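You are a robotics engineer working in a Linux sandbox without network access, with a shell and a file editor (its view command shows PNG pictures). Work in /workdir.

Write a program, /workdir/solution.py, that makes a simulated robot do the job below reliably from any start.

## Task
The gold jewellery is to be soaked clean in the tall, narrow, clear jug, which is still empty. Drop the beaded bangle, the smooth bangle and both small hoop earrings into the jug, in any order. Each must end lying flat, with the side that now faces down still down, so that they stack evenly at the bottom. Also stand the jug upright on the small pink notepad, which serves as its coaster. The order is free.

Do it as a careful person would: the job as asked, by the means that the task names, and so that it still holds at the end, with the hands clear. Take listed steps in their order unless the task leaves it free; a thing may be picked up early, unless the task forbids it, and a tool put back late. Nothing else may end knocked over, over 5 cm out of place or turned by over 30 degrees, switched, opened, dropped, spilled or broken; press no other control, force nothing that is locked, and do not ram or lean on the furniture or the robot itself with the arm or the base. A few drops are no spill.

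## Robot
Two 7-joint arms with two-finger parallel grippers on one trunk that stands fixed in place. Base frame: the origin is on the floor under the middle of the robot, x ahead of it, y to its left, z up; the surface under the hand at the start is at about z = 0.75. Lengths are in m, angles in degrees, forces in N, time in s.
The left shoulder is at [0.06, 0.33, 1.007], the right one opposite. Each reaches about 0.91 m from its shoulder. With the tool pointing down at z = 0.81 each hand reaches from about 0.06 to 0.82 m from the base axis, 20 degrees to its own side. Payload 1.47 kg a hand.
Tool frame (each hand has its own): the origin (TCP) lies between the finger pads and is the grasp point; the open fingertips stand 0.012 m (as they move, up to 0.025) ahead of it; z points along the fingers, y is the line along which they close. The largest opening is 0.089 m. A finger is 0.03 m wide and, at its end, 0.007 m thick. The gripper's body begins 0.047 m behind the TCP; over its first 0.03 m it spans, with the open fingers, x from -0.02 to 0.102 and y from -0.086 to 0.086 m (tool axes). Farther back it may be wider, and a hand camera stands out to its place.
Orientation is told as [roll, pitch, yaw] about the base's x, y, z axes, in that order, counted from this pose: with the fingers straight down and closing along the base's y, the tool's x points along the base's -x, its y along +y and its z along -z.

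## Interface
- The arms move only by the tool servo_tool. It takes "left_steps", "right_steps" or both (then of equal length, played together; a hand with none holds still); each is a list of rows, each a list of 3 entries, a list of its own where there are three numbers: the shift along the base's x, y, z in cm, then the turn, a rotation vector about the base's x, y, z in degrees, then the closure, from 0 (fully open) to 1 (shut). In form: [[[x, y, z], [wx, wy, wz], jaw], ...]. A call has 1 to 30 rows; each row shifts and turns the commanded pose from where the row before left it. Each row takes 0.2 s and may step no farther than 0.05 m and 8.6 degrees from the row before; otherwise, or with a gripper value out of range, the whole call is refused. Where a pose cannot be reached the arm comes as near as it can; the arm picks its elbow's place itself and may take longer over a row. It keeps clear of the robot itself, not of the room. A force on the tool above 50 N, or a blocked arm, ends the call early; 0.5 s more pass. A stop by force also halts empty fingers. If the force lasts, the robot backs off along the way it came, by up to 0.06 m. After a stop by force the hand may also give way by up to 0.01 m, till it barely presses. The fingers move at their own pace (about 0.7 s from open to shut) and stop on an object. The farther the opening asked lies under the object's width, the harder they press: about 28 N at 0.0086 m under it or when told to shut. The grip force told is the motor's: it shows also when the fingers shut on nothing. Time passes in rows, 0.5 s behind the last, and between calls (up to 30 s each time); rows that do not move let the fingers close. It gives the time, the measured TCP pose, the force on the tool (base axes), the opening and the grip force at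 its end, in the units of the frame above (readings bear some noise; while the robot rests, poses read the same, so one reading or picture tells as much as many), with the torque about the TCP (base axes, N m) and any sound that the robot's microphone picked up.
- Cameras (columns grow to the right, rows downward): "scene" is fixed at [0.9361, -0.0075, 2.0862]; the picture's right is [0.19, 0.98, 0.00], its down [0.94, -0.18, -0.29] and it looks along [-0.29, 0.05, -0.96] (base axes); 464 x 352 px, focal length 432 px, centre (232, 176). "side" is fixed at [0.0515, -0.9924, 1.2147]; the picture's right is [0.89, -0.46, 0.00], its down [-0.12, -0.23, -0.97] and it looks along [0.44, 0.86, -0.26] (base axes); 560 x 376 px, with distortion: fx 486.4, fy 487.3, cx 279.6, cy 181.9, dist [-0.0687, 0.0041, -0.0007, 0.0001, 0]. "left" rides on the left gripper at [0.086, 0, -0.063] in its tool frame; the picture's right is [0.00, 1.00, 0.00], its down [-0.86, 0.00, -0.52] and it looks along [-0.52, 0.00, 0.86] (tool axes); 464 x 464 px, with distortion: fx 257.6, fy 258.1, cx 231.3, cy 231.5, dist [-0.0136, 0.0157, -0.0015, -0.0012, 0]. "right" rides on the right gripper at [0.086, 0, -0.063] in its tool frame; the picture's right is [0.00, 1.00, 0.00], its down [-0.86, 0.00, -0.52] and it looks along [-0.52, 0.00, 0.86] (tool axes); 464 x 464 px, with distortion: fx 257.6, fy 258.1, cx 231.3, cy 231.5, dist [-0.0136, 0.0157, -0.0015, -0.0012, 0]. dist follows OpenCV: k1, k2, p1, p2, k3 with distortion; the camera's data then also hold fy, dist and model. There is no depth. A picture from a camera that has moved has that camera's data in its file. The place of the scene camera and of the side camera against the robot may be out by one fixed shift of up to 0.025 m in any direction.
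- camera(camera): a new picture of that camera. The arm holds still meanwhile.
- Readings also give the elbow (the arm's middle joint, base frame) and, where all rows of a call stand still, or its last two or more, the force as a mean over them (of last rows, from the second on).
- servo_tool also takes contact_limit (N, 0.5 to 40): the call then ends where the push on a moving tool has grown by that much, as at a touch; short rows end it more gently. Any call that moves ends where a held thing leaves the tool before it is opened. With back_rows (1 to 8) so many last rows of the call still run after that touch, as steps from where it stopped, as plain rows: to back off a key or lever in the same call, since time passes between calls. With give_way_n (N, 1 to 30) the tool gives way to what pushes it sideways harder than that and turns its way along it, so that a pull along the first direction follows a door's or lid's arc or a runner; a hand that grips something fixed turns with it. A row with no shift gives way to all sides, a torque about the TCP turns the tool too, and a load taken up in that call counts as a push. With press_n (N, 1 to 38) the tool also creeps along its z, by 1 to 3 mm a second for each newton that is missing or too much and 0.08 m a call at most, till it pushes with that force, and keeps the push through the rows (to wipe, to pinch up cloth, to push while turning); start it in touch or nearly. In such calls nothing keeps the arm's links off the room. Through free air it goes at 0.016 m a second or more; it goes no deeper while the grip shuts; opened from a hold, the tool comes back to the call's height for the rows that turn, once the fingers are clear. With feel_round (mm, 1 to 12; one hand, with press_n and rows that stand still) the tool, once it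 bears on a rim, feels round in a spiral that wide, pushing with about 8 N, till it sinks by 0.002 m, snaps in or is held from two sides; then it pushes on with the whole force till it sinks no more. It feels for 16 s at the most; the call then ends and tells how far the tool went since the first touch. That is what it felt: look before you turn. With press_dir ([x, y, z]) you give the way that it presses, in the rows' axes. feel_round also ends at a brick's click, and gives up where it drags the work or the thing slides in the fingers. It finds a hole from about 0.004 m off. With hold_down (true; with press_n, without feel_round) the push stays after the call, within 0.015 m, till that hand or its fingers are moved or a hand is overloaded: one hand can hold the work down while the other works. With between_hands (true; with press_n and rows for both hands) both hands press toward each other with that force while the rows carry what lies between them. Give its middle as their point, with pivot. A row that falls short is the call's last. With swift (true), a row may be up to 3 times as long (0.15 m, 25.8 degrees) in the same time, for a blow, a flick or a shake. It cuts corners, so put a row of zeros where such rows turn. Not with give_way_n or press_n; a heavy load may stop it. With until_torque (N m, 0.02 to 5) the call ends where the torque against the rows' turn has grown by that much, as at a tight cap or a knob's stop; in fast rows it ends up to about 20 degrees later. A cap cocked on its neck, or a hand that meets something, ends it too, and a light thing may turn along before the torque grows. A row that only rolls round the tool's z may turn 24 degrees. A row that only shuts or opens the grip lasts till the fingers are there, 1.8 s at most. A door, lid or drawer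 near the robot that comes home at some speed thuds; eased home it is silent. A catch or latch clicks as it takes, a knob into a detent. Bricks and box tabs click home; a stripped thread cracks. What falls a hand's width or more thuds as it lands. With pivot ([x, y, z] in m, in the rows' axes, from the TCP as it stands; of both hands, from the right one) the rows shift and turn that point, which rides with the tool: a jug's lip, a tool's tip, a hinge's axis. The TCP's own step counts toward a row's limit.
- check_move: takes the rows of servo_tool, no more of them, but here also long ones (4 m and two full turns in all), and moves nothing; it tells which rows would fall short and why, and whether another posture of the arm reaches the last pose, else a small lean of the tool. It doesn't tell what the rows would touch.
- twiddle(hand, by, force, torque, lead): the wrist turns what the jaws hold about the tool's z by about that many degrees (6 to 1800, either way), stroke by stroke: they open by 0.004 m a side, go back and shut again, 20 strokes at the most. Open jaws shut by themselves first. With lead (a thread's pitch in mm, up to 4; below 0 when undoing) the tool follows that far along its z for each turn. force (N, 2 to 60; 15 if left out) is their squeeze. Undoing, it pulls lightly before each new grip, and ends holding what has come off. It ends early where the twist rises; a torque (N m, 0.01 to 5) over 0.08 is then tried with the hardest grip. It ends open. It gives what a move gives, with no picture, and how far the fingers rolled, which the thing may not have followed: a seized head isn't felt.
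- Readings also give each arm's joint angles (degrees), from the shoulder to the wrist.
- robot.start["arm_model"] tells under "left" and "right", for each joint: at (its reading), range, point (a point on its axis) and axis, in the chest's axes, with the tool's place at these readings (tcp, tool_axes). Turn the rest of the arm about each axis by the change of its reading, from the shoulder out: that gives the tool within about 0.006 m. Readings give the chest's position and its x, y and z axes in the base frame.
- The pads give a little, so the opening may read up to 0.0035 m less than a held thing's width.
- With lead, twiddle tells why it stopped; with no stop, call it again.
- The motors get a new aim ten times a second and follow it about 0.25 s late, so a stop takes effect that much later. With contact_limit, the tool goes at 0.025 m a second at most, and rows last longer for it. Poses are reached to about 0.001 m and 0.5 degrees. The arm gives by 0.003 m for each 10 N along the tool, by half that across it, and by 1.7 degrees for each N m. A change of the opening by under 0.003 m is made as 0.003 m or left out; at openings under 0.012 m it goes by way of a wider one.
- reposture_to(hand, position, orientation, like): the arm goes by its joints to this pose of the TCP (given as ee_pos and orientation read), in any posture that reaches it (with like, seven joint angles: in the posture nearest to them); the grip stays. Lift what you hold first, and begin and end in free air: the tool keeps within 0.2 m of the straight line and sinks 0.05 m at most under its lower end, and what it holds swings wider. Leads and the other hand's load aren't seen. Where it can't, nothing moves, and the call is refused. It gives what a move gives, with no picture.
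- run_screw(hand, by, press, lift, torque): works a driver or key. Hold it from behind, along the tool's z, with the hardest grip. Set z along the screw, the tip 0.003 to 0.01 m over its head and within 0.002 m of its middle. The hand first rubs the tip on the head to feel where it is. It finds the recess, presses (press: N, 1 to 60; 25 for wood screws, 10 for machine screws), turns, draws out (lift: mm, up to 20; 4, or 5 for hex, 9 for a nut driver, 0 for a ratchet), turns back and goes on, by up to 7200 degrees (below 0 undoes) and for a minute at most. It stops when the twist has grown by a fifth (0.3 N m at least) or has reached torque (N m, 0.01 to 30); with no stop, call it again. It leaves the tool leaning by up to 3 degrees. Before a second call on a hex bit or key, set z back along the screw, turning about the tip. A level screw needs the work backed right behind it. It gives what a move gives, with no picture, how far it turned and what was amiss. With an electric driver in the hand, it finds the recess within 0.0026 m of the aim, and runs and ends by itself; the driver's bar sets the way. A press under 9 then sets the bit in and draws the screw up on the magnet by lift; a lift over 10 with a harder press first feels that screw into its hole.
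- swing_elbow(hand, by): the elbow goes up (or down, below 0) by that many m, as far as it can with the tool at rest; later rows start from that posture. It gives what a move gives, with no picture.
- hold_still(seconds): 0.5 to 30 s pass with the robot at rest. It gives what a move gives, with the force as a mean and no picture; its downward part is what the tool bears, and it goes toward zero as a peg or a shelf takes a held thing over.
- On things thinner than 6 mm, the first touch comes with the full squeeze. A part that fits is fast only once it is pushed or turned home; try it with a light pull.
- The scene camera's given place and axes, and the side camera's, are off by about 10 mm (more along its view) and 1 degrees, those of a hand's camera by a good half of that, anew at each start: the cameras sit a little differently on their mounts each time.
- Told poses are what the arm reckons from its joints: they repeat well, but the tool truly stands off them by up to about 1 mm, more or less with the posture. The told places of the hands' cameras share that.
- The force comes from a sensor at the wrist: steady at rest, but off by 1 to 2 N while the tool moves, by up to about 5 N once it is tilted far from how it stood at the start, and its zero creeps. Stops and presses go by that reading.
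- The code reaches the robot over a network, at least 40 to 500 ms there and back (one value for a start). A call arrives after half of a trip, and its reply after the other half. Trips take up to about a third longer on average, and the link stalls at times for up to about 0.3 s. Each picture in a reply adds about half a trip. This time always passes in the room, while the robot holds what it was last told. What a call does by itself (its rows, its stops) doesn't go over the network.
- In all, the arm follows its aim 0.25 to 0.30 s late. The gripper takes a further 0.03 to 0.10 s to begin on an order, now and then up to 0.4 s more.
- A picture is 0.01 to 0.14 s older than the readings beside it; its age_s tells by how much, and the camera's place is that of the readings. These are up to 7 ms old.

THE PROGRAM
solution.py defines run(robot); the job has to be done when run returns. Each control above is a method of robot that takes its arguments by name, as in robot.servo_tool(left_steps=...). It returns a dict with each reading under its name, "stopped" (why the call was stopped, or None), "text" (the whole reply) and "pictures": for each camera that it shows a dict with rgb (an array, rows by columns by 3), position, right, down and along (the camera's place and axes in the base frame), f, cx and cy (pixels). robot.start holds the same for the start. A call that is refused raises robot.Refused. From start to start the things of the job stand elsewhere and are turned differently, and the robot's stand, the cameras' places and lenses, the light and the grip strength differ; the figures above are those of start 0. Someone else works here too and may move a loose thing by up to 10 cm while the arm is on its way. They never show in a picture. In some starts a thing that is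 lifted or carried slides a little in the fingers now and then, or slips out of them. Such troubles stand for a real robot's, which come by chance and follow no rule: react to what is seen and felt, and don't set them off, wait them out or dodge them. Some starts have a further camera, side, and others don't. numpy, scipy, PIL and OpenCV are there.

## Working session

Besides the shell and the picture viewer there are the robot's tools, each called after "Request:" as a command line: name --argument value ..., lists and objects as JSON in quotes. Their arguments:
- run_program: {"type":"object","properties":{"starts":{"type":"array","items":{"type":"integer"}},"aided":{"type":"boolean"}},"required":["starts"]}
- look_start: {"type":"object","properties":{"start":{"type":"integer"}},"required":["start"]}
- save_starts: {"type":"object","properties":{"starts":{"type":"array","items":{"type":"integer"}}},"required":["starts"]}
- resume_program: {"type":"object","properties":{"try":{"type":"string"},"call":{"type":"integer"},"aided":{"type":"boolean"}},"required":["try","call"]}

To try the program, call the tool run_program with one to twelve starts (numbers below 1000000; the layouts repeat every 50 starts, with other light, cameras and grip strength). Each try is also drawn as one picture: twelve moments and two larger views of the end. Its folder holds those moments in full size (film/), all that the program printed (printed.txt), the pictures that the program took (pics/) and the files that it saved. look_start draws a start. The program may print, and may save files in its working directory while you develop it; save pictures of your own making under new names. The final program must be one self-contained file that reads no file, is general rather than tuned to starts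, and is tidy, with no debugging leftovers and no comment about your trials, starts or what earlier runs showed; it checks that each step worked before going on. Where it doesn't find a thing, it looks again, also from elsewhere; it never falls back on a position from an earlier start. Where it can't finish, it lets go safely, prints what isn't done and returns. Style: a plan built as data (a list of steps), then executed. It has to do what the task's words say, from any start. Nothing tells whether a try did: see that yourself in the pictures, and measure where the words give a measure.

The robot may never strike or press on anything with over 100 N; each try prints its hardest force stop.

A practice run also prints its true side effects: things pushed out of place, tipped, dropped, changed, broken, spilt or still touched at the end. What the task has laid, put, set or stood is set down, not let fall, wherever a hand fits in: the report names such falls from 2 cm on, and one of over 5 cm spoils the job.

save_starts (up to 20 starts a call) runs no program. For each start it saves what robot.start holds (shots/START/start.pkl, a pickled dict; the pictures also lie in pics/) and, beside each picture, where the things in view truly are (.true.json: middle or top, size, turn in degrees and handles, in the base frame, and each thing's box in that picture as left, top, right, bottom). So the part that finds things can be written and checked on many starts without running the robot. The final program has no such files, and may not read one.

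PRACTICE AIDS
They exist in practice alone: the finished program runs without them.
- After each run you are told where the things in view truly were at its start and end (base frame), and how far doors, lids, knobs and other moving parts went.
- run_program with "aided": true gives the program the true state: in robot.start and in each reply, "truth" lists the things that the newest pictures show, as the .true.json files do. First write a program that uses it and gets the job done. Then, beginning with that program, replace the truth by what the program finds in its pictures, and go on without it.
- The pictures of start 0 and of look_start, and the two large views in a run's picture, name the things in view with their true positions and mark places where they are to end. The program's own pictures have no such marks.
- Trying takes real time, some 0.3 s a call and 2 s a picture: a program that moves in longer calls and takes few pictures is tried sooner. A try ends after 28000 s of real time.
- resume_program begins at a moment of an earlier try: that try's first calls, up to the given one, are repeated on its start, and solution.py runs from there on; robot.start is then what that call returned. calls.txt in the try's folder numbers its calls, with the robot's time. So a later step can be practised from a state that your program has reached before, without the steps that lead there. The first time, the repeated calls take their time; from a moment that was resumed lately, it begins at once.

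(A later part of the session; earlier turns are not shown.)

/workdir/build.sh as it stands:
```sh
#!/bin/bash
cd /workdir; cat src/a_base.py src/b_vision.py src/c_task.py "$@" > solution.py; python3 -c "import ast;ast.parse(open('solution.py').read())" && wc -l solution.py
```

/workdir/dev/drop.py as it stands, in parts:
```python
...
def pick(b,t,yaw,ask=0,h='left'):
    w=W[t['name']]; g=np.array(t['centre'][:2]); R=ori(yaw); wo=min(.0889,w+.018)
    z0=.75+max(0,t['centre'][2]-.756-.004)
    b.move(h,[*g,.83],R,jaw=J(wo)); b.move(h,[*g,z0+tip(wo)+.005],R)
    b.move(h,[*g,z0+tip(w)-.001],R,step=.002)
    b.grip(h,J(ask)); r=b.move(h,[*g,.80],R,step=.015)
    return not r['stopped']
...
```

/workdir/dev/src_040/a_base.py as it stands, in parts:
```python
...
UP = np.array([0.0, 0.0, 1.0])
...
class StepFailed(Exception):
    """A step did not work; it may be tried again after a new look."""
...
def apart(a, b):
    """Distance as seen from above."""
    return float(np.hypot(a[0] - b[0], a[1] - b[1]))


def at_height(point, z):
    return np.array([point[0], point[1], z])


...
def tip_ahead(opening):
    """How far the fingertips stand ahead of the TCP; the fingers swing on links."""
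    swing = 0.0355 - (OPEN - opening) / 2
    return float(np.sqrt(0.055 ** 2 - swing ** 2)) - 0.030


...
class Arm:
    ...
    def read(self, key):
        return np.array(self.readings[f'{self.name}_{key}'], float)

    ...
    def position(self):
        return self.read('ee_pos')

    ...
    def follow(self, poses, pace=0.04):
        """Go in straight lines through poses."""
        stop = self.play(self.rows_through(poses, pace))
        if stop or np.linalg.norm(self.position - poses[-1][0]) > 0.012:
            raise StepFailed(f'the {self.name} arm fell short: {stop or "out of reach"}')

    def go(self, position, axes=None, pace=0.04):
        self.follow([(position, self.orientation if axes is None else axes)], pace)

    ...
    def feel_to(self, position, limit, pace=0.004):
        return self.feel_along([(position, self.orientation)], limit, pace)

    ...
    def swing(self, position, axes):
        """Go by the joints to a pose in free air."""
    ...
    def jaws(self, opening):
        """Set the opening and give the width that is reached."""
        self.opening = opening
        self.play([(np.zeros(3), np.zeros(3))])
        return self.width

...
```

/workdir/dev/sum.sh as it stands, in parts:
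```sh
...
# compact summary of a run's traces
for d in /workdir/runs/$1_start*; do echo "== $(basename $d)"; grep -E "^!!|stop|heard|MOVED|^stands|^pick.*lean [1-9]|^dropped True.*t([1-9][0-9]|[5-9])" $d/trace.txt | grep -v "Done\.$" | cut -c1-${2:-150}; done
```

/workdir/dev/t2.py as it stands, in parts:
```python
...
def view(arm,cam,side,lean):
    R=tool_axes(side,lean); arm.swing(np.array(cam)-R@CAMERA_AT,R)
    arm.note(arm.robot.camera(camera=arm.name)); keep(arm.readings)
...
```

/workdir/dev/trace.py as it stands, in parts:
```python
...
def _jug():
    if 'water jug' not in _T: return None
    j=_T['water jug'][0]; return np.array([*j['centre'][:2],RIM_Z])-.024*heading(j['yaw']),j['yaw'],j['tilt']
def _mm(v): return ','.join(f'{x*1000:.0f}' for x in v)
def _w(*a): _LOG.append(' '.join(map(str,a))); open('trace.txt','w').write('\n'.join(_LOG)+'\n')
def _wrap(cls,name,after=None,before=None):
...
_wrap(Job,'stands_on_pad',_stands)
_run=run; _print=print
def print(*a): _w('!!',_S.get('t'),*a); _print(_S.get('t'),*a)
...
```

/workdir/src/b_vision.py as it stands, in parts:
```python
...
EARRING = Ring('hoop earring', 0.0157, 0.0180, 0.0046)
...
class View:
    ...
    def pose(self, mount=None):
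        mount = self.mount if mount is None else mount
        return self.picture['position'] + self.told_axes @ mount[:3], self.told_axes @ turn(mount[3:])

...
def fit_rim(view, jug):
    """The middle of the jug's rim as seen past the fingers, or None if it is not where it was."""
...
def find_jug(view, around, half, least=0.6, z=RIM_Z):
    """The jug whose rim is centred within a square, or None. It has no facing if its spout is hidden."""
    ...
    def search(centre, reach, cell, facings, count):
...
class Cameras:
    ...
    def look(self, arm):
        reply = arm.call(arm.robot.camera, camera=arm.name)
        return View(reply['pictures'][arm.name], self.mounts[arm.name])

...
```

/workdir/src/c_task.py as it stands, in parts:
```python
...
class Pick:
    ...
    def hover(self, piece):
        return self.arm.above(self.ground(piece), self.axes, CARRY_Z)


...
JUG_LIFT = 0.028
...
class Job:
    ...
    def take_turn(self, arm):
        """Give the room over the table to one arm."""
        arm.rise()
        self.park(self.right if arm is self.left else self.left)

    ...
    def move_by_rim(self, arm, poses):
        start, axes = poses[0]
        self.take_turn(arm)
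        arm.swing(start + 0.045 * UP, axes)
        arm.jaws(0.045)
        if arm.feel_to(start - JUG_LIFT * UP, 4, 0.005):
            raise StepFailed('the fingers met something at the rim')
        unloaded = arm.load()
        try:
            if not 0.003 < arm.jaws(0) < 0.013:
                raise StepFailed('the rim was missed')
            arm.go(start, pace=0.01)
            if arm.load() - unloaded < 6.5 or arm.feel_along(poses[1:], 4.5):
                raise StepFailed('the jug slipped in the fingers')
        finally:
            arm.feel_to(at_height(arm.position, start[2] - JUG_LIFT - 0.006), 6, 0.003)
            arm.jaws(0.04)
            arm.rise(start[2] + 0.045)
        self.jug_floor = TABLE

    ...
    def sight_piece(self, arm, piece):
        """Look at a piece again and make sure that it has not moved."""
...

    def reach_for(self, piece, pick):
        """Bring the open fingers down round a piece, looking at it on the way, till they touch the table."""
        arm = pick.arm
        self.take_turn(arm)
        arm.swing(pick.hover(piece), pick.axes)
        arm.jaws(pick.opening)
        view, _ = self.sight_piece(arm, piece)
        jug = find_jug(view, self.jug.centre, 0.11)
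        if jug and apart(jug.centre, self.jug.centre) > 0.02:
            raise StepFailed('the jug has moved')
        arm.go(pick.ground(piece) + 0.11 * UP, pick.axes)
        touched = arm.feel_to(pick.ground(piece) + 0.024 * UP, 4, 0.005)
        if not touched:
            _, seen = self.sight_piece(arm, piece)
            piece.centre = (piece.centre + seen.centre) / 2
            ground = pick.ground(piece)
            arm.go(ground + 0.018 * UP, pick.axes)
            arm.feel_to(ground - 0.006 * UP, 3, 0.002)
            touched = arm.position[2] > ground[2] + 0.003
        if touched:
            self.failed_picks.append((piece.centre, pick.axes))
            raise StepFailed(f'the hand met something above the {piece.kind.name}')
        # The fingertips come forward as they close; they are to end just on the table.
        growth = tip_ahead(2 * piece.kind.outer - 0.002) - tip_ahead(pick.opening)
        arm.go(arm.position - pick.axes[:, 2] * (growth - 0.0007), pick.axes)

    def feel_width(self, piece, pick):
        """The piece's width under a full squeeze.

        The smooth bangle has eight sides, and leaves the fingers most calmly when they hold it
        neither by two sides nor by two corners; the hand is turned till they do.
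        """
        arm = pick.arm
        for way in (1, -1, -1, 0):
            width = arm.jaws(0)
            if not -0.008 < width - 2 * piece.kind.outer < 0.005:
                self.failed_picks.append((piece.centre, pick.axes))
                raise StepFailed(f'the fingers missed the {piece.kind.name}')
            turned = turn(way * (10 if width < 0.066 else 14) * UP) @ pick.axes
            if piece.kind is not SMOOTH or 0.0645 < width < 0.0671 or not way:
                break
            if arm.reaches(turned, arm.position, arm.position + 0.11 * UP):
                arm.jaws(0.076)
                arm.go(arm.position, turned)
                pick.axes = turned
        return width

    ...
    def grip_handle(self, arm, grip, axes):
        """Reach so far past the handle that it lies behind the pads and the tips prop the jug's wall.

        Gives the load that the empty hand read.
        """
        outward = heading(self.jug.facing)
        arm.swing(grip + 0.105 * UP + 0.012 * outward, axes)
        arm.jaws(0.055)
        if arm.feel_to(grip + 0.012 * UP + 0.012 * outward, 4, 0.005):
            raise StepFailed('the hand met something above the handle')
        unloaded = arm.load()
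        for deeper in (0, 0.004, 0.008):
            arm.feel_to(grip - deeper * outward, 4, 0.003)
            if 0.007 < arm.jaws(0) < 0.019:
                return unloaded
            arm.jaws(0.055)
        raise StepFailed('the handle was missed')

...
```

View /workdir/m.png

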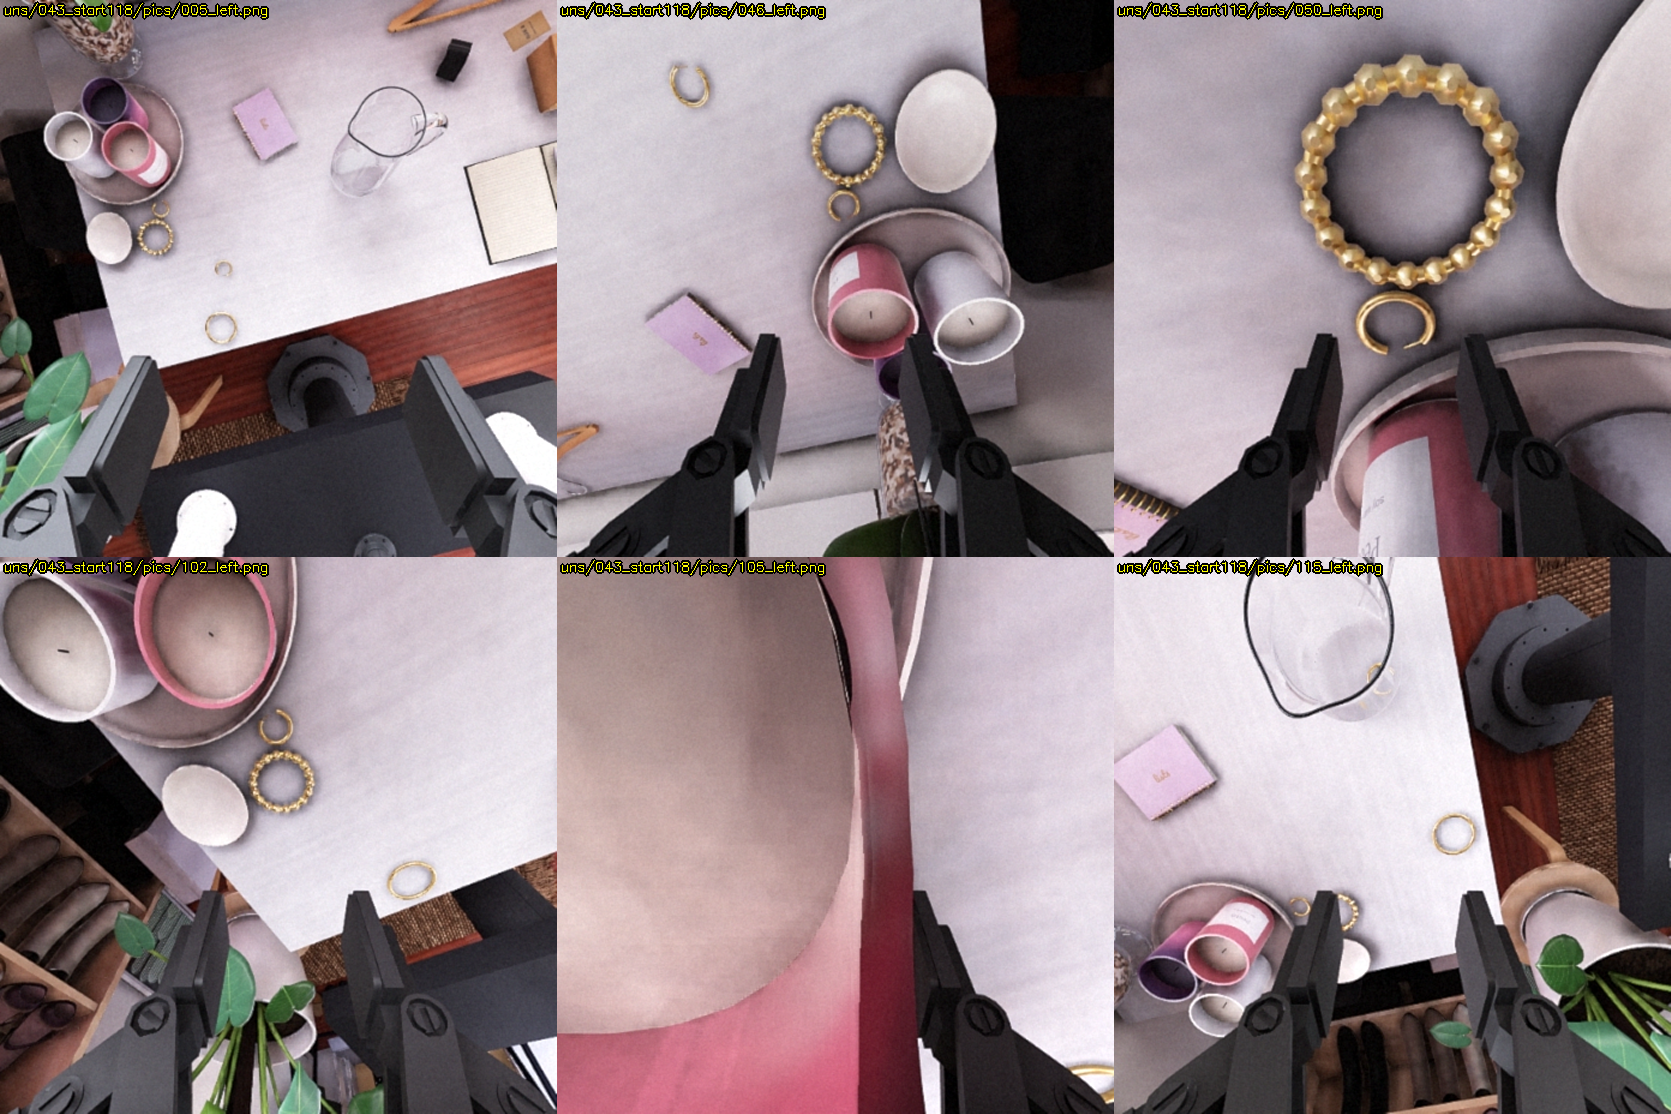

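```bash
cd /workdir && python3 - <<'EOF'
p='src/c_task.py'; s=open(p).read()
old=s[s.index('    def reach_for'):s.index('    def feel_width')]
new='''    def watch_jug(self, view):
        """Give up the step if a picture shows the jug away from its known place."""
        jug = find_jug(view, self.jug.centre, 0.11, z=self.rim_z)
        if jug and apart(jug.centre, self.jug.centre) > 0.02:
            raise StepFailed('the jug has moved')

    def reach_for(self, piece, pick):
        """Bring the open fingers down round a piece, looking at it on the way, till they touch the table."""
        arm = pick.arm
        self.take_turn(arm)
        arm.swing(pick.hover(piece), pick.axes)
        arm.jaws(pick.opening)
        self.watch_jug(self.sight_piece(arm, piece)[0])
        arm.go(pick.ground(piece) + 0.11 * UP, pick.axes)
        try:
            self.feel_down(piece, pick)
        except StepFailed:
            self.failed_picks.append((piece.centre, pick.axes))
            raise
        # The fingertips come forward as they close; they are to end just on the table.
        growth = tip_ahead(2 * piece.kind.outer - 0.002) - tip_ahead(pick.opening)
        arm.go(arm.position - pick.axes[:, 2] * (growth - 0.0007), pick.axes)

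    def feel_down(self, piece, pick):
        """Go the last way by touch. Upright fingers that meet something may take an earring off their middle."""
        arm = pick.arm
        if not arm.feel_to(pick.ground(piece) + 0.024 * UP, 4, 0.005):
            piece.centre = (self.sight_piece(arm, piece)[1].centre + piece.centre) / 2
            for shift in (0, 0.006, -0.006) if piece.kind is EARRING and pick.axes[2, 0] < 0.01 else (0,):
                ground = pick.ground(piece) + shift * pick.axes[:, 0]
                arm.follow([(place, pick.axes) for place in (at_height(arm.position, ground[2] + 0.022), ground + 0.02 * UP)])
                arm.feel_to(ground - 0.006 * UP, 3, 0.002)
                if arm.position[2] < ground[2] + 0.003:
                    return
        raise StepFailed(f'the hand met something above the {piece.kind.name}')

'''
s=s.replace(old,new)
s=s.replace('''        arm.jaws(0.045)
        if arm.feel_to(start - JUG_LIFT * UP, 4, 0.005):''','''        arm.jaws(0.045)
        self.watch_jug(self.cameras.look(arm))
        if arm.feel_to(start - JUG_LIFT * UP, 4, 0.005):''')
s=s.replace('''        arm.jaws(0.055)
        if arm.feel_to(grip + 0.012 * UP + 0.012 * outward, 4, 0.005):''','''        arm.jaws(0.055)
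        self.watch_jug(self.cameras.look(arm))
        if arm.feel_to(grip + 0.012 * UP + 0.012 * outward, 4, 0.005):''')
open(p,'w').write(s)
p='dev/trace.py'; s=open(p).read()
s=s.replace("_run=run; _print=print","""def _watch(j,view):
    t=_jug(); a=find_jug(view,j.jug.centre,.11,z=j.rim_z); b=fit_rim(view,j.jug)
    if view.pose()[0][2]<1.3 and apart(view.pose()[0],j.jug.centre)<.16 or (t and apart(t[0],j.jug.centre)>.01): _w('  watch',_S['t'],'true',t and _mm((t[0]-j.jug.centre)[:2]),'find',a and (_mm((a.centre-j.jug.centre)[:2]),round(a.quality,2)),'rim',None if b is None else _mm((b-j.jug.centre)[:2]))
_wrap(Job,'watch_jug',before=_watch)
_run=run; _print=print""")
open(p,'w').write(s)
EOF
./build.sh dev/trace.py; sed -i 's/^!!|stop|heard|MOVED/^!!|watch|stop|heard|MOVED/; s/"^!!|stop/"^!!|watch|stop/' dev/sum.sh; cat dev/sum.sh
```

```text
1459 solution.py
#!/bin/bash
# compact summary of a run's traces
for d in /workdir/runs/$1_start*; do echo "== $(basename $d)"; grep -E "^!!|watch|stop|heard|MOVED|^stands|^pick.*lean [1-9]|^dropped True.*t([1-9][0-9]|[5-9])" $d/trace.txt | grep -v "Done\.$" | cut -c1-${2:-150}; done
```

Request:
run_program --starts '[118,101,105,68,119,122,125,127,128,129,130,131]' --aided true

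```text
start 118: the program ran to its end; ended at 291 s after 178 calls; force stops 0; side effects: none; picture: runs/044_start118/film.png
truly, at the start (base frame, m): beaded bangle middle [0.672, 0.275, 0.755], turned 0.0 degrees; jug top [0.696, -0.168, 0.758], turned -93.0 degrees; plain bangle middle [0.453, 0.191, 0.753], turned -128.0 degrees; hoop earring middle [0.727, 0.25, 0.752], turned 0.0 degrees; hoop earring middle [0.572, 0.154, 0.752], turned 158.0 degrees; water jug middle [0.695, -0.192, 0.855], turned -93.0 degrees; spiral notepad middle [0.839, -0.008, 0.754], turned -166.0 degrees; notebook cover middle [0.54, -0.473, 0.757], turned to 0.0 degrees (shut 178.0, open 0.0)
truly, at the end (base frame, m): beaded bangle middle [0.859, -0.011, 0.776], turned -14.0 degrees; jug top [0.845, -0.007, 0.767], turned -133.0 degrees; plain bangle middle [0.852, -0.011, 0.785], turned -131.0 degrees; hoop earring middle [0.875, -0.004, 0.769], turned 11.0 degrees; hoop earring middle [0.811, -0.01, 0.769], turned -174.0 degrees; water jug middle [0.829, -0.025, 0.864], turned -133.0 degrees; spiral notepad middle [0.839, -0.008, 0.754], turned -166.0 degrees; ribbon marker middle [0.405, -0.546, 0.733]; notebook cover middle [0.54, -0.473, 0.757], turned to 0.0 degrees (shut 178.0, open 0.0); green pen middle [0.563, -0.564, 0.763], turned -1.0 degrees
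truly, parts that move: notebook cover turns from 178 (shut) to 0 (open) degrees: 0 at the start, 0 to 0 on the way, 0 at the end
291.4 Done.
['stands True t 287.5 floor 0.759 jug-pad 6,1 tilt 0 h(30,3,11)t0 h(-34,-3,11)t0 p(7,-4,27)t1 b(14,-4,18)t1']

start 101: the program ran to its end; ended at 300 s after 181 calls; force stops 0; side effects: none; picture: runs/044_start101/film.png
truly, at the start (base frame, m): beaded bangle middle [0.472, 0.325, 0.755], turned 0.0 degrees; jug top [0.373, 0.094, 0.758], turned -45.0 degrees; plain bangle middle [0.29, 0.368, 0.753], turned -144.0 degrees; hoop earring middle [0.397, 0.224, 0.752], turned -83.0 degrees; hoop earring middle [0.236, 0.148, 0.752], turned 139.0 degrees; water jug middle [0.39, 0.077, 0.855], turned -45.0 degrees; spiral notepad middle [0.78, 0.109, 0.754], turned 30.0 degrees; trinket dish middle [0.493, 0.415, 0.759], turned 0.0 degrees; scented candle middle [0.618, 0.297, 0.806], turned -40.0 degrees; scented candle middle [0.662, 0.392, 0.806], turned 0.0 degrees; round tray middle [0.675, 0.338, 0.757], turned 0.0 degrees; scented candle middle [0.715, 0.318, 0.8], turned -75.0 degrees
truly, at the end (base frame, m): beaded bangle middle [0.782, 0.113, 0.777], turned -1.0 degrees; jug top [0.782, 0.113, 0.767], turned -124.0 degrees; plain bangle middle [0.783, 0.114, 0.785], turned -142.0 degrees; hoop earring middle [0.781, 0.084, 0.769], turned -95.0 degrees; hoop earring middle [0.78, 0.139, 0.769], turned 93.0 degrees; water jug middle [0.769, 0.093, 0.864], turned -124.0 degrees; spiral notepad middle [0.78, 0.109, 0.754], turned 30.0 degrees; green pen middle [0.363, -0.514, 0.763], turned -1.0 degrees; notebook cover middle [0.34, -0.423, 0.757], turned to 0.0 degrees (shut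 178.0, open 0.0); open notebook middle [0.34, -0.575, 0.755], turned 0.0 degrees; jewellery box lid middle [0.569, -0.6, 0.804], turned to -0.0 degrees (shut 0.0, open 105.0); ribbon marker middle [0.205, -0.496, 0.733]
truly, parts that move: notebook cover turns from 178 (shut) to 0 (open) degrees: 0 at the start, 0 to 0 on the way, 0 at the end; jewellery box lid turns from 0 (shut) to 105 (open) degrees: -0 at the start, -0 to -0 on the way, -0 at the end
300.2 Done.
['stands True t 296.1 floor 0.759 jug-pad 2,4 tilt 0 h(-1,-29,11)t0 h(-2,26,11)t0 p(1,1,27)t0 b(-0,0,19)t0']

start 105: the program ran to its end; ended at 336 s after 177 calls; force stops 0; side effects: none; picture: runs/044_start105/film.png
truly, at the start (base frame, m): beaded bangle middle [0.542, 0.224, 0.755], turned 82.0 degrees; jug top [0.63, 0.036, 0.758], turned 37.0 degrees; plain bangle middle [0.425, 0.266, 0.753], turned -155.0 degrees; hoop earring middle [0.627, 0.25, 0.752], turned 0.0 degrees; hoop earring middle [0.401, 0.099, 0.752], turned -78.0 degrees; water jug middle [0.649, 0.051, 0.855], turned 37.0 degrees; spiral notepad middle [0.643, -0.155, 0.754], turned 139.0 degrees; trinket dish middle [0.593, 0.365, 0.759], turned 0.0 degrees; scented candle middle [0.718, 0.247, 0.806], turned -40.0 degrees; scented candle middle [0.762, 0.342, 0.806], turned 0.0 degrees; round tray middle [0.775, 0.288, 0.757], turned 0.0 degrees; notebook cover middle [0.44, -0.473, 0.757], turned to 0.0 degrees (shut 178.0, open 0.0); scented candle middle [0.815, 0.268, 0.8], turned -75.0 degrees
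truly, at the end (base frame, m): beaded bangle middle [0.645, -0.158, 0.777], turned 79.0 degrees; jug top [0.644, -0.156, 0.767], turned -139.0 degrees; plain bangle middle [0.644, -0.158, 0.785], turned -161.0 degrees; hoop earring middle [0.67, -0.165, 0.769], turned -23.0 degrees; hoop earring middle [0.619, -0.147, 0.769], turned 161.0 degrees; water jug middle [0.626, -0.172, 0.864], turned -139.0 degrees; spiral notepad middle [0.643, -0.155, 0.754], turned 139.0 degrees; notebook cover middle [0.44, -0.473, 0.757], turned to 0.0 degrees (shut 178.0, open 0.0); green pen middle [0.463, -0.564, 0.763], turned -1.0 degrees; ribbon marker middle [0.305, -0.546, 0.733]; open notebook middle [0.44, -0.625, 0.755], turned 0.0 degrees
truly, parts that move: notebook cover turns from 178 (shut) to 0 (open) degrees: 0 at the start, 0 to 0 on the way, 0 at the end
335.6 Done.
['stands True t 331.1 floor 0.759 jug-pad 1,-1 tilt 0 h(26,-9,11)t0 h(-25,9,11)t0 p(-0,-2,27)t0 b(1,-2,19)t0']

start 68: the program ran to its end; ended at 366 s after 199 calls; force stops 0; side effects: none; picture: runs/044_start68/film.png
truly, at the start (base frame, m): beaded bangle middle [0.672, 0.275, 0.755], turned 0.0 degrees; jug top [0.696, -0.168, 0.758], turned -93.0 degrees; plain bangle middle [0.453, 0.191, 0.753], turned -128.0 degrees; hoop earring middle [0.727, 0.25, 0.752], turned 0.0 degrees; hoop earring middle [0.572, 0.154, 0.752], turned 158.0 degrees; water jug middle [0.695, -0.192, 0.855], turned -93.0 degrees; spiral notepad middle [0.839, -0.008, 0.754], turned -166.0 degrees; notebook cover middle [0.54, -0.473, 0.757], turned to 0.0 degrees (shut 178.0, open 0.0)
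truly, at the end (base frame, m): beaded bangle middle [0.844, -0.012, 0.777], turned -26.0 degrees; jug top [0.843, -0.012, 0.767], turned -158.0 degrees; plain bangle middle [0.845, -0.012, 0.785], turned -157.0 degrees; hoop earring middle [0.872, -0.024, 0.769], turned -17.0 degrees; hoop earring middle [0.811, 0.0, 0.769], turned 161.0 degrees; water jug middle [0.821, -0.021, 0.864], turned -158.0 degrees; spiral notepad middle [0.839, -0.008, 0.754], turned -166.0 degrees; ribbon marker middle [0.405, -0.546, 0.733]; notebook cover middle [0.54, -0.473, 0.757], turned to 0.0 degrees (shut 178.0, open 0.0); green pen middle [0.563, -0.564, 0.763], turned -1.0 degrees
truly, parts that move: notebook cover turns from 178 (shut) to 0 (open) degrees: 0 at the start, 0 to 0 on the way, 0 at the end
54.8 bring the jug within reach: the jug slipped in the fingers
365.8 Done.
['stands True t 361.3 floor 0.759 jug-pad 4,-4 tilt 0 h(29,-12,11)t0 h(-32,12,11)t0 p(2,0,27)t0 b(1,0,19)t0']

start 119: the program ran to its end; ended at 281 s after 170 calls; force stops 0; side effects: none; picture: runs/044_start119/film.png
truly, at the start (base frame, m): beaded bangle middle [0.593, 0.176, 0.755], turned 89.0 degrees; jug top [0.569, -0.083, 0.758], turned 151.0 degrees; plain bangle middle [0.41, 0.15, 0.753], turned -17.0 degrees; hoop earring middle [0.501, 0.166, 0.752], turned -64.0 degrees; hoop earring middle [0.405, 0.014, 0.752], turned -76.0 degrees; water jug middle [0.548, -0.071, 0.855], turned 151.0 degrees; spiral notepad middle [0.789, -0.03, 0.754], turned -120.0 degrees; trinket dish middle [0.643, 0.365, 0.759], turned 0.0 degrees; scented candle middle [0.768, 0.247, 0.806], turned -40.0 degrees
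truly, at the end (base frame, m): beaded bangle middle [0.794, -0.03, 0.777], turned 82.0 degrees; jug top [0.792, -0.031, 0.767], turned -133.0 degrees; plain bangle middle [0.794, -0.031, 0.785], turned -14.0 degrees; hoop earring middle [0.805, -0.06, 0.769], turned -70.0 degrees; hoop earring middle [0.782, -0.007, 0.769], turned 113.0 degrees; water jug middle [0.776, -0.049, 0.864], turned -133.0 degrees; spiral notepad middle [0.789, -0.03, 0.754], turned -120.0 degrees; notebook cover middle [0.49, -0.473, 0.757], turned to 0.0 degrees (shut 178.0, open 0.0); ribbon marker middle [0.355, -0.546, 0.733]; green pen middle [0.513, -0.564, 0.763], turned -1.0 degrees; open notebook middle [0.49, -0.625, 0.755], turned 0.0 degrees
truly, parts that move: notebook cover turns from 178 (shut) to 0 (open) degrees: 0 at the start, 0 to 0 on the way, 0 at the end
280.6 Done.
['stands True t 276.1 floor 0.759 jug-pad 3,-1 tilt 0 h(13,-29,11)t0 h(-10,24,11)t0 p(2,0,27)t0 b(2,1,19)t0']

start 122: the program ran to its end; ended at 338 s after 199 calls; force stops 0; side effects: none; picture: runs/044_start122/film.png
truly, at the start (base frame, m): beaded bangle middle [0.618, 0.243, 0.755], turned -127.0 degrees; jug top [0.605, 0.052, 0.758], turned -140.0 degrees; plain bangle middle [0.401, 0.278, 0.753], turned -167.0 degrees; hoop earring middle [0.759, 0.022, 0.752], turned -120.0 degrees; hoop earring middle [0.507, 0.304, 0.752], turned 177.0 degrees; water jug middle [0.587, 0.037, 0.855], turned -140.0 degrees; spiral notepad middle [0.834, -0.202, 0.754], turned -179.0 degrees; trinket dish middle [0.643, 0.365, 0.759], turned 0.0 degrees; scented candle middle [0.768, 0.247, 0.806], turned -40.0 degrees; notebook cover middle [0.49, -0.473, 0.757],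 turned to 0.0 degrees (shut 178.0, open 0.0)
truly, at the end (base frame, m): beaded bangle middle [0.837, -0.199, 0.777], turned -141.0 degrees; jug top [0.833, -0.201, 0.767], turned -147.0 degrees; plain bangle middle [0.837, -0.199, 0.785], turned -175.0 degrees; hoop earring middle [0.818, -0.225, 0.769], turned -117.0 degrees; hoop earring middle [0.852, -0.173, 0.769], turned 67.0 degrees; water jug middle [0.813, -0.214, 0.864], turned -147.0 degrees; spiral notepad middle [0.834, -0.202, 0.754], turned -179.0 degrees; notebook cover middle [0.49, -0.473, 0.757], turned to 0.0 degrees (shut 178.0, open 0.0); ribbon marker middle [0.355, -0.546, 0.733]; green pen middle [0.513, -0.564, 0.763], turned -1.0 degrees; open notebook middle [0.49, -0.625, 0.755], turned 0.0 degrees
truly, parts that move: notebook cover turns from 178 (shut) to 0 (open) degrees: 0 at the start, 0 to 0 on the way, 0 at the end; jewellery box lid turns from 0 (shut) to 105 (open) degrees: -0 at the start, -0 to -0 on the way, -0 at the end
337.6 Done.
['stands True t 333.7 floor 0.759 jug-pad -1,1 tilt 0 h(-15,-24,11)t0 h(19,28,11)t0 p(4,2,27)t0 b(4,2,19)t0']

start 125: the program ran to its end; ended at 367 s after 175 calls; force stops 0; side effects: none; picture: runs/044_start125/film.png
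truly, at the start (base frame, m): beaded bangle middle [0.605, 0.149, 0.755], turned -53.0 degrees; plain bangle middle [0.422, 0.279, 0.753], turned 67.0 degrees; hoop earring middle [0.52, 0.334, 0.752], turned -167.0 degrees; hoop earring middle [0.451, -0.007, 0.752], turned 172.0 degrees; water jug middle [0.582, -0.031, 0.855], turned 108.0 degrees; spiral notepad middle [0.885, -0.011, 0.754], turned 56.0 degrees; trinket dish middle [0.643, 0.365, 0.759], turned 0.0 degrees; scented candle middle [0.768, 0.247, 0.806], turned -40.0 degrees
truly, at the end (base frame, m): beaded bangle middle [0.883, -0.009, 0.777], turned -47.0 degrees; jug top [0.882, -0.008, 0.767], turned -134.0 degrees; plain bangle middle [0.883, -0.009, 0.785], turned 60.0 degrees; hoop earring middle [0.905, 0.008, 0.769], turned 44.0 degrees; hoop earring middle [0.858, -0.024, 0.769], turned -146.0 degrees; water jug middle [0.866, -0.026, 0.864], turned -134.0 degrees; spiral notepad middle [0.885, -0.011, 0.754], turned 56.0 degrees; notebook cover middle [0.49, -0.473, 0.757], turned to 0.0 degrees (shut 178.0, open 0.0); ribbon marker middle [0.355, -0.546, 0.733]; green pen middle [0.513, -0.564, 0.763], turned -1.0 degrees; open notebook middle [0.49, -0.625, 0.755], turned 0.0 degrees
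truly, parts that move: notebook cover turns from 178 (shut) to 0 (open) degrees: 0 at the start, 0 to 0 on the way, 0 at the end
366.4 Done.
['stands True t 361.5 floor 0.759 jug-pad -2,2 tilt 0 h(22,17,11)t0 h(-25,-15,11)t0 p(0,-0,27)t0 b(0,-0,19)t0']

start 127: the program ran to its end; ended at 396 s after 196 calls; force stops 0; side effects: none; picture: runs/044_start127/film.png
truly, at the start (base frame, m): beaded bangle middle [0.603, 0.112, 0.755], turned -163.0 degrees; jug top [0.538, -0.136, 0.758], turned -15.0 degrees; plain bangle middle [0.425, 0.289, 0.753], turned 13.0 degrees; hoop earring middle [0.556, 0.22, 0.752], turned 160.0 degrees; hoop earring middle [0.384, 0.04, 0.752], turned -157.0 degrees; water jug middle [0.561, -0.142, 0.855], turned -15.0 degrees; spiral notepad middle [0.791, 0.005, 0.754], turned 179.0 degrees
truly, at the end (base frame, m): beaded bangle middle [0.795, 0.003, 0.777], turned -169.0 degrees; jug top [0.795, 0.004, 0.767], turned -131.0 degrees; plain bangle middle [0.795, 0.004, 0.785], turned 17.0 degrees; hoop earring middle [0.768, -0.011, 0.769], turned -141.0 degrees; hoop earring middle [0.82, 0.019, 0.769], turned 43.0 degrees; water jug middle [0.779, -0.014, 0.864], turned -131.0 degrees; spiral notepad middle [0.791, 0.005, 0.754], turned 179.0 degrees; notebook cover middle [0.49, -0.473, 0.757], turned to 0.0 degrees (shut 178.0, open 0.0); ribbon marker middle [0.355, -0.546, 0.733]; green pen middle [0.513, -0.564, 0.763], turned -1.0 degrees; open notebook middle [0.49, -0.625, 0.755], turned 0.0 degrees
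truly, parts that move: notebook cover turns from 178 (shut) to 0 (open) degrees: 0 at the start, 0 to 0 on the way, 0 at the end
55.8 bring the jug within reach: the jug slipped in the fingers
395.6 Done.
['stands True t 390.9 floor 0.759 jug-pad 4,-1 tilt 0 h(-27,-15,11)t0 h(25,15,11)t0 p(0,-0,27)t0 b(0,-1,19)t0']

start 128: the program ran to its end; ended at 352 s after 191 calls; force stops 0; side effects: none; picture: runs/044_start128/film.png
truly, at the start (base frame, m): beaded bangle middle [0.511, 0.259, 0.755], turned -55.0 degrees; plain bangle middle [0.581, 0.104, 0.753], turned -171.0 degrees; hoop earring middle [0.693, 0.194, 0.752], turned -133.0 degrees; hoop earring middle [0.484, 0.055, 0.752], turned -146.0 degrees; water jug middle [0.539, -0.144, 0.855], turned -121.0 degrees; spiral notepad middle [0.836, 0.073, 0.754], turned -64.0 degrees; notebook cover middle [0.54, -0.473, 0.757], turned to 0.0 degrees (shut 178.0, open 0.0)
truly, at the end (base frame, m): beaded bangle middle [0.837, 0.075, 0.777], turned -46.0 degrees; jug top [0.835, 0.075, 0.767], turned -127.0 degrees; plain bangle middle [0.836, 0.075, 0.785], turned -163.0 degrees; hoop earring middle [0.82, 0.053, 0.769], turned -119.0 degrees; hoop earring middle [0.853, 0.104, 0.769], turned 66.0 degrees; water jug middle [0.821, 0.056, 0.864], turned -127.0 degrees; spiral notepad middle [0.836, 0.073, 0.754], turned -64.0 degrees; ribbon marker middle [0.405, -0.546, 0.733]; notebook cover middle [0.54, -0.473, 0.757], turned to 0.0 degrees (shut 178.0, open 0.0); green pen middle [0.563, -0.564, 0.763], turned -1.0 degrees
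truly, parts that move: notebook cover turns from 178 (shut) to 0 (open) degrees: 0 at the start, 0 to 0 on the way, 0 at the end
352.2 Done.
['stands True t 347.6 floor 0.759 jug-pad -1,2 tilt 0 h(-15,-22,11)t0 h(18,29,11)t0 p(1,-0,27)t0 b(2,-0,19)t0']

start 129: the program ran to its end; ended at 399 s after 240 calls; force stops 0; side effects: none; picture: runs/044_start129/film.png
truly, at the start (base frame, m): beaded bangle middle [0.672, 0.325, 0.755], turned 0.0 degrees; jug top [0.556, -0.003, 0.758], turned 38.0 degrees; plain bangle middle [0.465, 0.286, 0.753], turned 128.0 degrees; hoop earring middle [0.584, 0.27, 0.752], turned -34.0 degrees; hoop earring middle [0.59, 0.156, 0.752], turned -7.0 degrees; water jug middle [0.575, 0.012, 0.855], turned 38.0 degrees; spiral notepad middle [0.804, -0.034, 0.754], turned 126.0 degrees; trinket dish middle [0.693, 0.415, 0.759], turned 0.0 degrees; scented candle middle [0.818, 0.297, 0.806], turned -40.0 degrees
truly, at the end (base frame, m): beaded bangle middle [0.812, -0.033, 0.777], turned -6.0 degrees; jug top [0.81, -0.034, 0.767], turned -132.0 degrees; plain bangle middle [0.812, -0.034, 0.785], turned 124.0 degrees; hoop earring middle [0.785, -0.026, 0.769], turned 168.0 degrees; hoop earring middle [0.836, -0.038, 0.769], turned -11.0 degrees; water jug middle [0.794, -0.052, 0.864], turned -132.0 degrees; spiral notepad middle [0.806, -0.033, 0.754], turned 124.0 degrees; ribbon marker middle [0.405, -0.496, 0.733]; green pen middle [0.563, -0.514, 0.763], turned -1.0 degrees; notebook cover middle [0.54, -0.423, 0.757], turned to 0.0 degrees (shut 178.0, open 0.0); open notebook middle [0.54, -0.575, 0.755], turned 0.0 degrees
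truly, parts that move: notebook cover turns from 178 (shut) to 0 (open) degrees: 0 at the start, 0 to 0 on the way, 0 at the end
209.2 drop the smooth bangle into the jug: the left arm fell short: stopped in row 1 (left hand): the held thing left the tool; the commanded pose is now the measured one
319.1 stand the jug on the notepad: the jug slipped in the fingers
398.6 Done.
['stands True t 394.9 floor 0.759 jug-pad 4,-1 tilt 0 h(-25,8,11)t0 h(26,-4,11)t0 p(2,0,27)t0 b(2,1,19)t0']

start 130: the program ran to its end; ended at 414 s after 237 calls; force stops 0; side effects: none; picture: runs/044_start130/film.png
truly, at the start (base frame, m): beaded bangle middle [0.536, 0.188, 0.755], turned 178.0 degrees; jug top [0.543, -0.151, 0.758], turned 12.0 degrees; plain bangle middle [0.347, 0.161, 0.753], turned -77.0 degrees; hoop earring middle [0.617, 0.224, 0.752], turned 177.0 degrees; hoop earring middle [0.363, 0.038, 0.752], turned -4.0 degrees; water jug middle [0.567, -0.146, 0.855], turned 12.0 degrees; spiral notepad middle [0.736, 0.024, 0.754], turned 115.0 degrees; trinket dish middle [0.593, 0.365, 0.759], turned 0.0 degrees; scented candle middle [0.718, 0.247, 0.806], turned -40.0 degrees
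truly, at the end (base frame, m): beaded bangle middle [0.738, 0.028, 0.777], turned -168.0 degrees; jug top [0.737, 0.027, 0.767], turned -128.0 degrees; plain bangle middle [0.738, 0.028, 0.785], turned -86.0 degrees; hoop earring middle [0.706, 0.015, 0.769], turned -161.0 degrees; hoop earring middle [0.765, 0.037, 0.769], turned 16.0 degrees; water jug middle [0.722, 0.008, 0.864], turned -128.0 degrees; spiral notepad middle [0.736, 0.024, 0.754], turned 115.0 degrees; notebook cover middle [0.44, -0.473, 0.757], turned to 0.0 degrees (shut 178.0, open 0.0); green pen middle [0.463, -0.564, 0.763], turned -1.0 degrees; ribbon marker middle [0.305, -0.546, 0.733]; open notebook middle [0.44, -0.625, 0.755], turned 0.0 degrees
truly, parts that move: notebook cover turns from 178 (shut) to 0 (open) degrees: 0 at the start, 0 to 0 on the way, 0 at the end
117.0 drop the first hoop earring into the jug: the jug has moved
414.1 Done.
['stands True t 410.2 floor 0.759 jug-pad 1,3 tilt 0 h(-31,-12,11)t0 h(28,10,11)t0 p(1,1,27)t0 b(1,1,19)t0']

start 131: the program ran to its end; ended at 384 s after 223 calls; force stops 0; side effects: none; picture: runs/044_start131/film.png
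truly, at the start (base frame, m): beaded bangle middle [0.594, 0.303, 0.755], turned -158.0 degrees; jug top [0.439, 0.062, 0.758], turned 95.0 degrees; plain bangle middle [0.471, 0.366, 0.753], turned -37.0 degrees; hoop earring middle [0.858, 0.138, 0.752], turned 122.0 degrees; hoop earring middle [0.493, 0.271, 0.752], turned 153.0 degrees; water jug middle [0.437, 0.086, 0.855], turned 95.0 degrees; spiral notepad middle [0.625, -0.054, 0.754], turned -138.0 degrees; trinket dish middle [0.643, 0.415, 0.759], turned 0.0 degrees; notebook cover middle [0.49, -0.423, 0.757], turned to 0.0 degrees (shut 178.0, open 0.0)
truly, at the end (base frame, m): beaded bangle middle [0.627, -0.051, 0.777], turned -174.0 degrees; jug top [0.629, -0.05, 0.767], turned -129.0 degrees; plain bangle middle [0.626, -0.051, 0.785], turned -55.0 degrees; hoop earring middle [0.653, -0.074, 0.769], turned -41.0 degrees; hoop earring middle [0.61, -0.035, 0.769], turned 143.0 degrees; water jug middle [0.613, -0.069, 0.864], turned -129.0 degrees; spiral notepad middle [0.625, -0.054, 0.754], turned -138.0 degrees; ribbon marker middle [0.355, -0.496, 0.733]; green pen middle [0.513, -0.514, 0.763], turned -1.0 degrees; notebook cover middle [0.49, -0.423, 0.757], turned to 0.0 degrees (shut 178.0, open 0.0); open notebook middle [0.49, -0.575, 0.755], turned 0.0 degrees
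truly, parts that move: notebook cover turns from 178 (shut) to 0 (open) degrees: 0 at the start, 0 to 0 on the way, 0 at the end
88.1 drop the first hoop earring into the jug: the fingers missed the hoop earring
206.4 drop the beaded bangle into the jug: the left arm fell short: stopped in row 1 (left hand): the held thing left the tool; the commanded pose is now the measured one
384.0 Done.
['stands True t 380.0 floor 0.759 jug-pad 3,4 tilt 0 h(25,-24,11)t0 h(-18,15,11)t0 p(-2,-1,27)t0 b(-1,-1,19)t0']
```

```bash
cd /workdir; dev/sum.sh 044 130 | grep -v "^stands"; grep -B12 -A8 "jug has moved" runs/044_start130/trace.txt | cut -c1-150;  grep -B10 -A12 "^!! 209" runs/044_start129/trace.txt | cut -c1-150
```

```text
== 044_start101
  watch 36.7 true 1,-0 find ('2,1', np.float64(0.98)) rim 2,1
  watch 76.7 true 1,0 find None rim None
pick smooth bangle [0.289 0.368] left side -90 lean 6 cost 0.630 t 184.0
  watch 244.4 true 0,1 find ('-0,-2', np.float64(0.86)) rim -0,-2
== 044_start105
  watch 41.8 true 0,1 find None rim None
  watch 133.3 true -1,-0 find None rim None
   stop 155.0 left stopped in row 1 (left hand): the held thing left the tool; the comman [0.4022 0.0971 0.7743]
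  watch 179.0 true -1,0 find None rim None
  watch 278.0 true -1,0 find ('1,2', np.float64(0.86)) rim None
== 044_start118
  watch 36.1 true -1,-3 find ('-6,2', np.float64(0.88)) rim None
  watch 235.4 true -0,-1 find ('-1,0', np.float64(0.96)) rim -1,0
== 044_start119
  watch 36.1 true 1,2 find ('1,2', np.float64(0.85)) rim 1,2
   stop 88.1 left stopped in row 1 (left hand): the held thing left the tool; the comman [0.5007 0.1638 0.7746]
  watch 229.2 true 1,1 find ('-0,-0', np.float64(0.94)) rim -0,-0
== 044_start122
  watch 36.2 true -1,1 find ('1,0', np.float64(0.77)) rim 1,0
  watch 92.8 true -2,0 find ('1,1', np.float64(0.71)) rim 1,1
pick hoop earring [0.761 0.022] left side -80 lean 32 cost 0.744 t 118.1
   stop 217.7 left stopped in row 1 (left hand): the held thing left the tool; the comman [0.6192 0.242  0.7666]
   stop 255.0 left stopped in row 1 (left hand): the held thing left the tool; the comman [0.4026 0.2772 0.7696]
  watch 284.9 true -1,1 find ('1,0', np.float64(0.96)) rim 1,0
== 044_start125
  watch 42.8 true -1,1 find ('-3,1', np.float64(1.0)) rim -3,2
  watch 302.9 true -0,0 find ('2,2', np.float64(0.88)) rim 2,2
== 044_start127
  watch 40.2 true -1,1 find ('-1,1', np.float64(0.94)) rim -1,1
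!! 55.8 bring the jug within reach: the jug slipped in the fingers
  watch 94.0 true -1,1 find ('-1,1', np.float64(0.96)) rim -1,1
  watch 179.8 true 0,1 find None rim None
  watch 333.4 true 0,1 find ('0,1', np.float64(0.96)) rim 0,1
== 044_start128
  watch 39.5 true 2,-4 find ('1,1', np.float64(0.73)) rim 1,1
   stop 184.0 left stopped in row 1 (left hand): the held thing left the tool; the comman [0.5099 0.2592 0.7672]
  watch 280.8 true 2,-1 find ('-0,0', np.float64(0.94)) rim -0,0
== 044_start129
  watch 37.3 true 0,0 find ('4,-1', np.float64(0.78)) rim 4,-1
!! 209.2 drop the smooth bangle into the jug: the left arm fell short: stopped in row 1 (left hand): the held thing left the tool;
  watch 286.1 true 0,-0 find ('-2,-1', np.float64(0.9)) rim -2,-1
  carry stop 311.8 [ 0.6432 -0.0961  0.9203] [ 0.1 -0.5 -8.6] [-0.36  0.36  0.02] 0.0139 3 [0.679, -0.06, 0.876] stopped in row 5 
!! 319.1 stand the jug on the notepad: the jug slipped in the fingers
  watch 356.9 true 1,-1 find ('-2,-0', np.float64(0.9)) rim -2,-0
== 044_start130
  watch 38.8 true 3,-2 find ('4,-5', np.float64(0.94)) rim None
!! 117.0 drop the first hoop earring into the jug: the jug has moved
  watch 158.7 true 2,-1 find ('-1,-1', np.float64(0.93)) rim -1,-1
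  watch 232.8 true 0,-1 find None rim None
  watch 365.0 true 0,-1 find ('-1,-1', np.float64(0.94)) rim -1,-1
== 044_start131
  watch 35.2 true 3,2 find ('5,4', np.float64(0.87)) rim None
pick hoop earring [0.853 0.139] left side -40 lean 42 cost 0.988 t 67.7
!! 88.1 drop the first hoop earring into the jug: the fingers missed the hoop earring
pick hoop earring [0.855 0.135] left side -10 lean 32 cost 0.561 t 148.4
   stop 206.4 left stopped in row 1 (left hand): the held thing left the tool; the comman [0.5931 0.3042 0.7657]
!! 206.4 drop the beaded bangle into the jug: the left arm fell short: stopped in row 1 (left hand): the held thing left the tool;
  watch 336.5 true 0,0 find ('-0,0', np.float64(0.96)) rim -0,0
== 044_start68
  watch 37.1 true -2,1 find ('-2,3', np.float64(0.88)) rim -2,4
  carry stop 50.6 [ 0.6099 -0.1295  0.9832] [-1.9  0.6  2.6] [0.09 0.14 0.01] 0.0081 6 [0.639, -0.158, 0.859] stopped in row 13 (r
!! 54.8 bring the jug within reach: the jug slipped in the fingers
  watch 88.9 true -2,1 find ('2,3', np.float64(0.7)) rim 3,3
  watch 308.7 true -1,1 find ('-0,-1', np.float64(0.94)) rim -0,-1
  down True 0.9536
rim right t 63.1 [ 0.55 -0.1   0.98] [ 0.58 -0.09  0.98] 9
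  jug right [ 0.565 -0.059] err -2,1 0 q1.00 gold 0
  jug left [ 0.567 -0.06 ] err -1,-0 0 q1.00 gold 0
pick hoop earring [0.615 0.223] left side -150 lean 0 cost 0.284 t 72.3
  sight ba -2,-1 seen -2,0 -4 tilt 0 ho q0.86 post 0.026
  sight ba -2,-1 seen -2,0 -2 tilt 0 ho q0.88 post 0.045
  touch 3,2,-11 /10 F [-0.2 -0.1  0.6] tq [ 0.03 -0.02  0.01]
  grip 35.2/28.1 35.2/1.6 35.2/3.0 z 0.7732 Fz 1.5
  held t 99.2 F 2.2 off 0,-0,0 err -3,-0,-0 true tilt 0 from jug 49,284,-193
  held t 103.6 F 2.5 off -0,1,0 err -1,-0,-0 true tilt 0 from jug -22,2,37
  held t 105.4 F 2.6 off 1,0,0 err -1,-0,-0 true tilt 0 from jug -82,39,5
!! 117.0 drop the first hoop earring into the jug: the jug has moved
  jug left [ 0.629 -0.096] err -0,1 0 q0.96 gold 0
  jug left [ 0.629 -0.096] err -0,1 0 q0.96 gold 0
dropped False t 127.5  seen  beads 0.000
survey t 144.0 views 3 ['b3(-1,-0)', 's3(-1,1)', 'h3(-2,-1)', 'h2(-1,1)'] jug [ 0.626 -0.096] -133 pad [0.73  0.025]
  jug right [ 0.627 -0.096] err -2,1 0 q0.97 gold 0
  watch 158.7 true 2,-1 find ('-1,-1', np.float64(0.93)) rim -1,-1
  unloaded -0.3
  load t 168.4 8.8 w 6.1 tq [-0.39  0.08  0.  ] true tilt 4 [0.618, -0.118, 0.88]
  held t 179.3 F 1.5 off -1,1,0 err -0,1,-0 true tilt 0 from jug 142,371,-192
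  held t 184.1 F 1.3 off -1,1,-0 err -0,1,0 true tilt 0 from jug 1,1,40
  held t 186.5 F 1.8 off -1,2,-0 err -1,1,0 true tilt 0 from jug -1,-2,7
  held t 188.1 F 1.6 off -1,1,-0 err -1,1,0 true tilt 0 from jug 2,-1,7
  jug left [ 0.529 -0.045] err 0,-0 0 q1.00 gold 2701
dropped True t 193.3 h(-25,6,2)t0 h(26,-5,2)t0 b(2,-1,10)t0 seen 1,-1 beads 0.026
pick beaded bangle [0.465 0.286] left side -10 lean 0 cost 0.000 t 193.3
  sight ba -0,0 seen 0,0  tilt 0 sm q1.00 
  sight ba 0,0 seen 2,0  tilt 0 sm q1.00 
  touch 2,1,8 /10 F [-0.1  0.  -0.1] tq [-0.01 -0.02  0.01]
!! 209.2 drop the smooth bangle into the jug: the left arm fell short: stopped in row 1 (left hand): the held thing left the tool; the commanded pose 
  jug left [ 0.529 -0.045] err 0,-0 0 q1.00 gold 2631
dropped False t 213.1 h(-25,6,2)t0 h(26,-5,2)t0 b(2,-1,10)t0 seen  beads 0.026
survey t 228.9 views 3 ['b2(-0,-5)', 's3(-0,1)', 'h1(-2,-0)'] jug [ 0.529 -0.045] -131 pad [ 0.803 -0.033]
  jug left [ 0.529 -0.045] err -0,0 0 q1.00 gold 2697
pick smooth bangle [0.465 0.287] left side -10 lean 0 cost 0.000 t 235.3
  sight ba -0,1 seen -0,1  tilt 0 sm q1.00 
  sight ba -0,1 seen -1,0  tilt 0 sm q1.00 
  touch 4,-0,4 /10 F [-0.3 -0.2  0.7] tq [0.05 0.   0.01]
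  grip 68.0/23.1 66.3/22.6 66.3/2.8 z 0.7699 Fz 2.4
  held t 261.6 F 1.8 off 1,-0,0 err -1,-0,0 true tilt 0 from jug -63,331,-193
  held t 266.4 F 1.8 off 1,0,0 err -1,0,1 true tilt 0 from jug 3,1,38
  held t 268.9 F 1.2 off 1,-0,0 err -1,0,0 true tilt 0 from jug 2,-2,5
```

```bash
cd /workdir && python3 - <<'EOF'
import glob,re,collections
c=collections.Counter()
for f in sorted(glob.glob('runs/0[34]*/trace.txt')):
    L=open(f).read().split('\n'); 
    first=[l for l in L if l.startswith('survey')][:1]
    if first:
        k=re.findall(r"'([bs])\d",first[0]); c['survey',''.join(sorted(k))]+=1
        if ''.join(sorted(k))!='bs': print(f,first[0][:150])
    for i,l in enumerate(L):
        if l.startswith('pick') and 'bangle' in l:
            want=l.split()[1][:2]; s=[re.search(r' (be|sm) q',x).group(1) for x in L[i+1:i+4] if x.startswith('  sight') and re.search(r' (be|sm) q',x)]
            c[want,tuple(s)]+=1
            if any(x!=want for x in s): print('  ',f,l[:60],s)
for k,v in sorted(c.items(),key=str): print(k,v)
EOF
grep -n "" runs/044_start131/calls.txt | awk -F: '$1>95 && $1<135' | cut -c1-200 | grep -B7 -A3 "left the tool" | head -30
```

```text
runs/044_start129/trace.txt survey t 21.5 views 3 ['b3(-1,1)', 'b3(-0,0)', 'h3(1,1)', 'h3(1,1)'] jug [ 0.556 -0.003] 38 pad [ 0.813 -0.027]
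   runs/044_start129/trace.txt pick beaded bangle [0.465 0.286] left side -10 lean 0 cost 0 ['sm', 'sm']
runs/044_start131/trace.txt survey t 20.1 views 3 ['b3(-2,-2)', 'h2(-5,1)', 'h3(-2,-1)', 's1(2,-20)', 's1(-4,7)', 'h1(-15,15)'] jug [0.439 0.079] None pad [ 0.625 -0.062]
('be', ('be', 'be')) 92
('be', ('sm', 'sm')) 1
('sm', ('sm', 'sm')) 87
('sm', ()) 1
('survey', 'bb') 1
('survey', 'bs') 85
('survey', 'bss') 1
```

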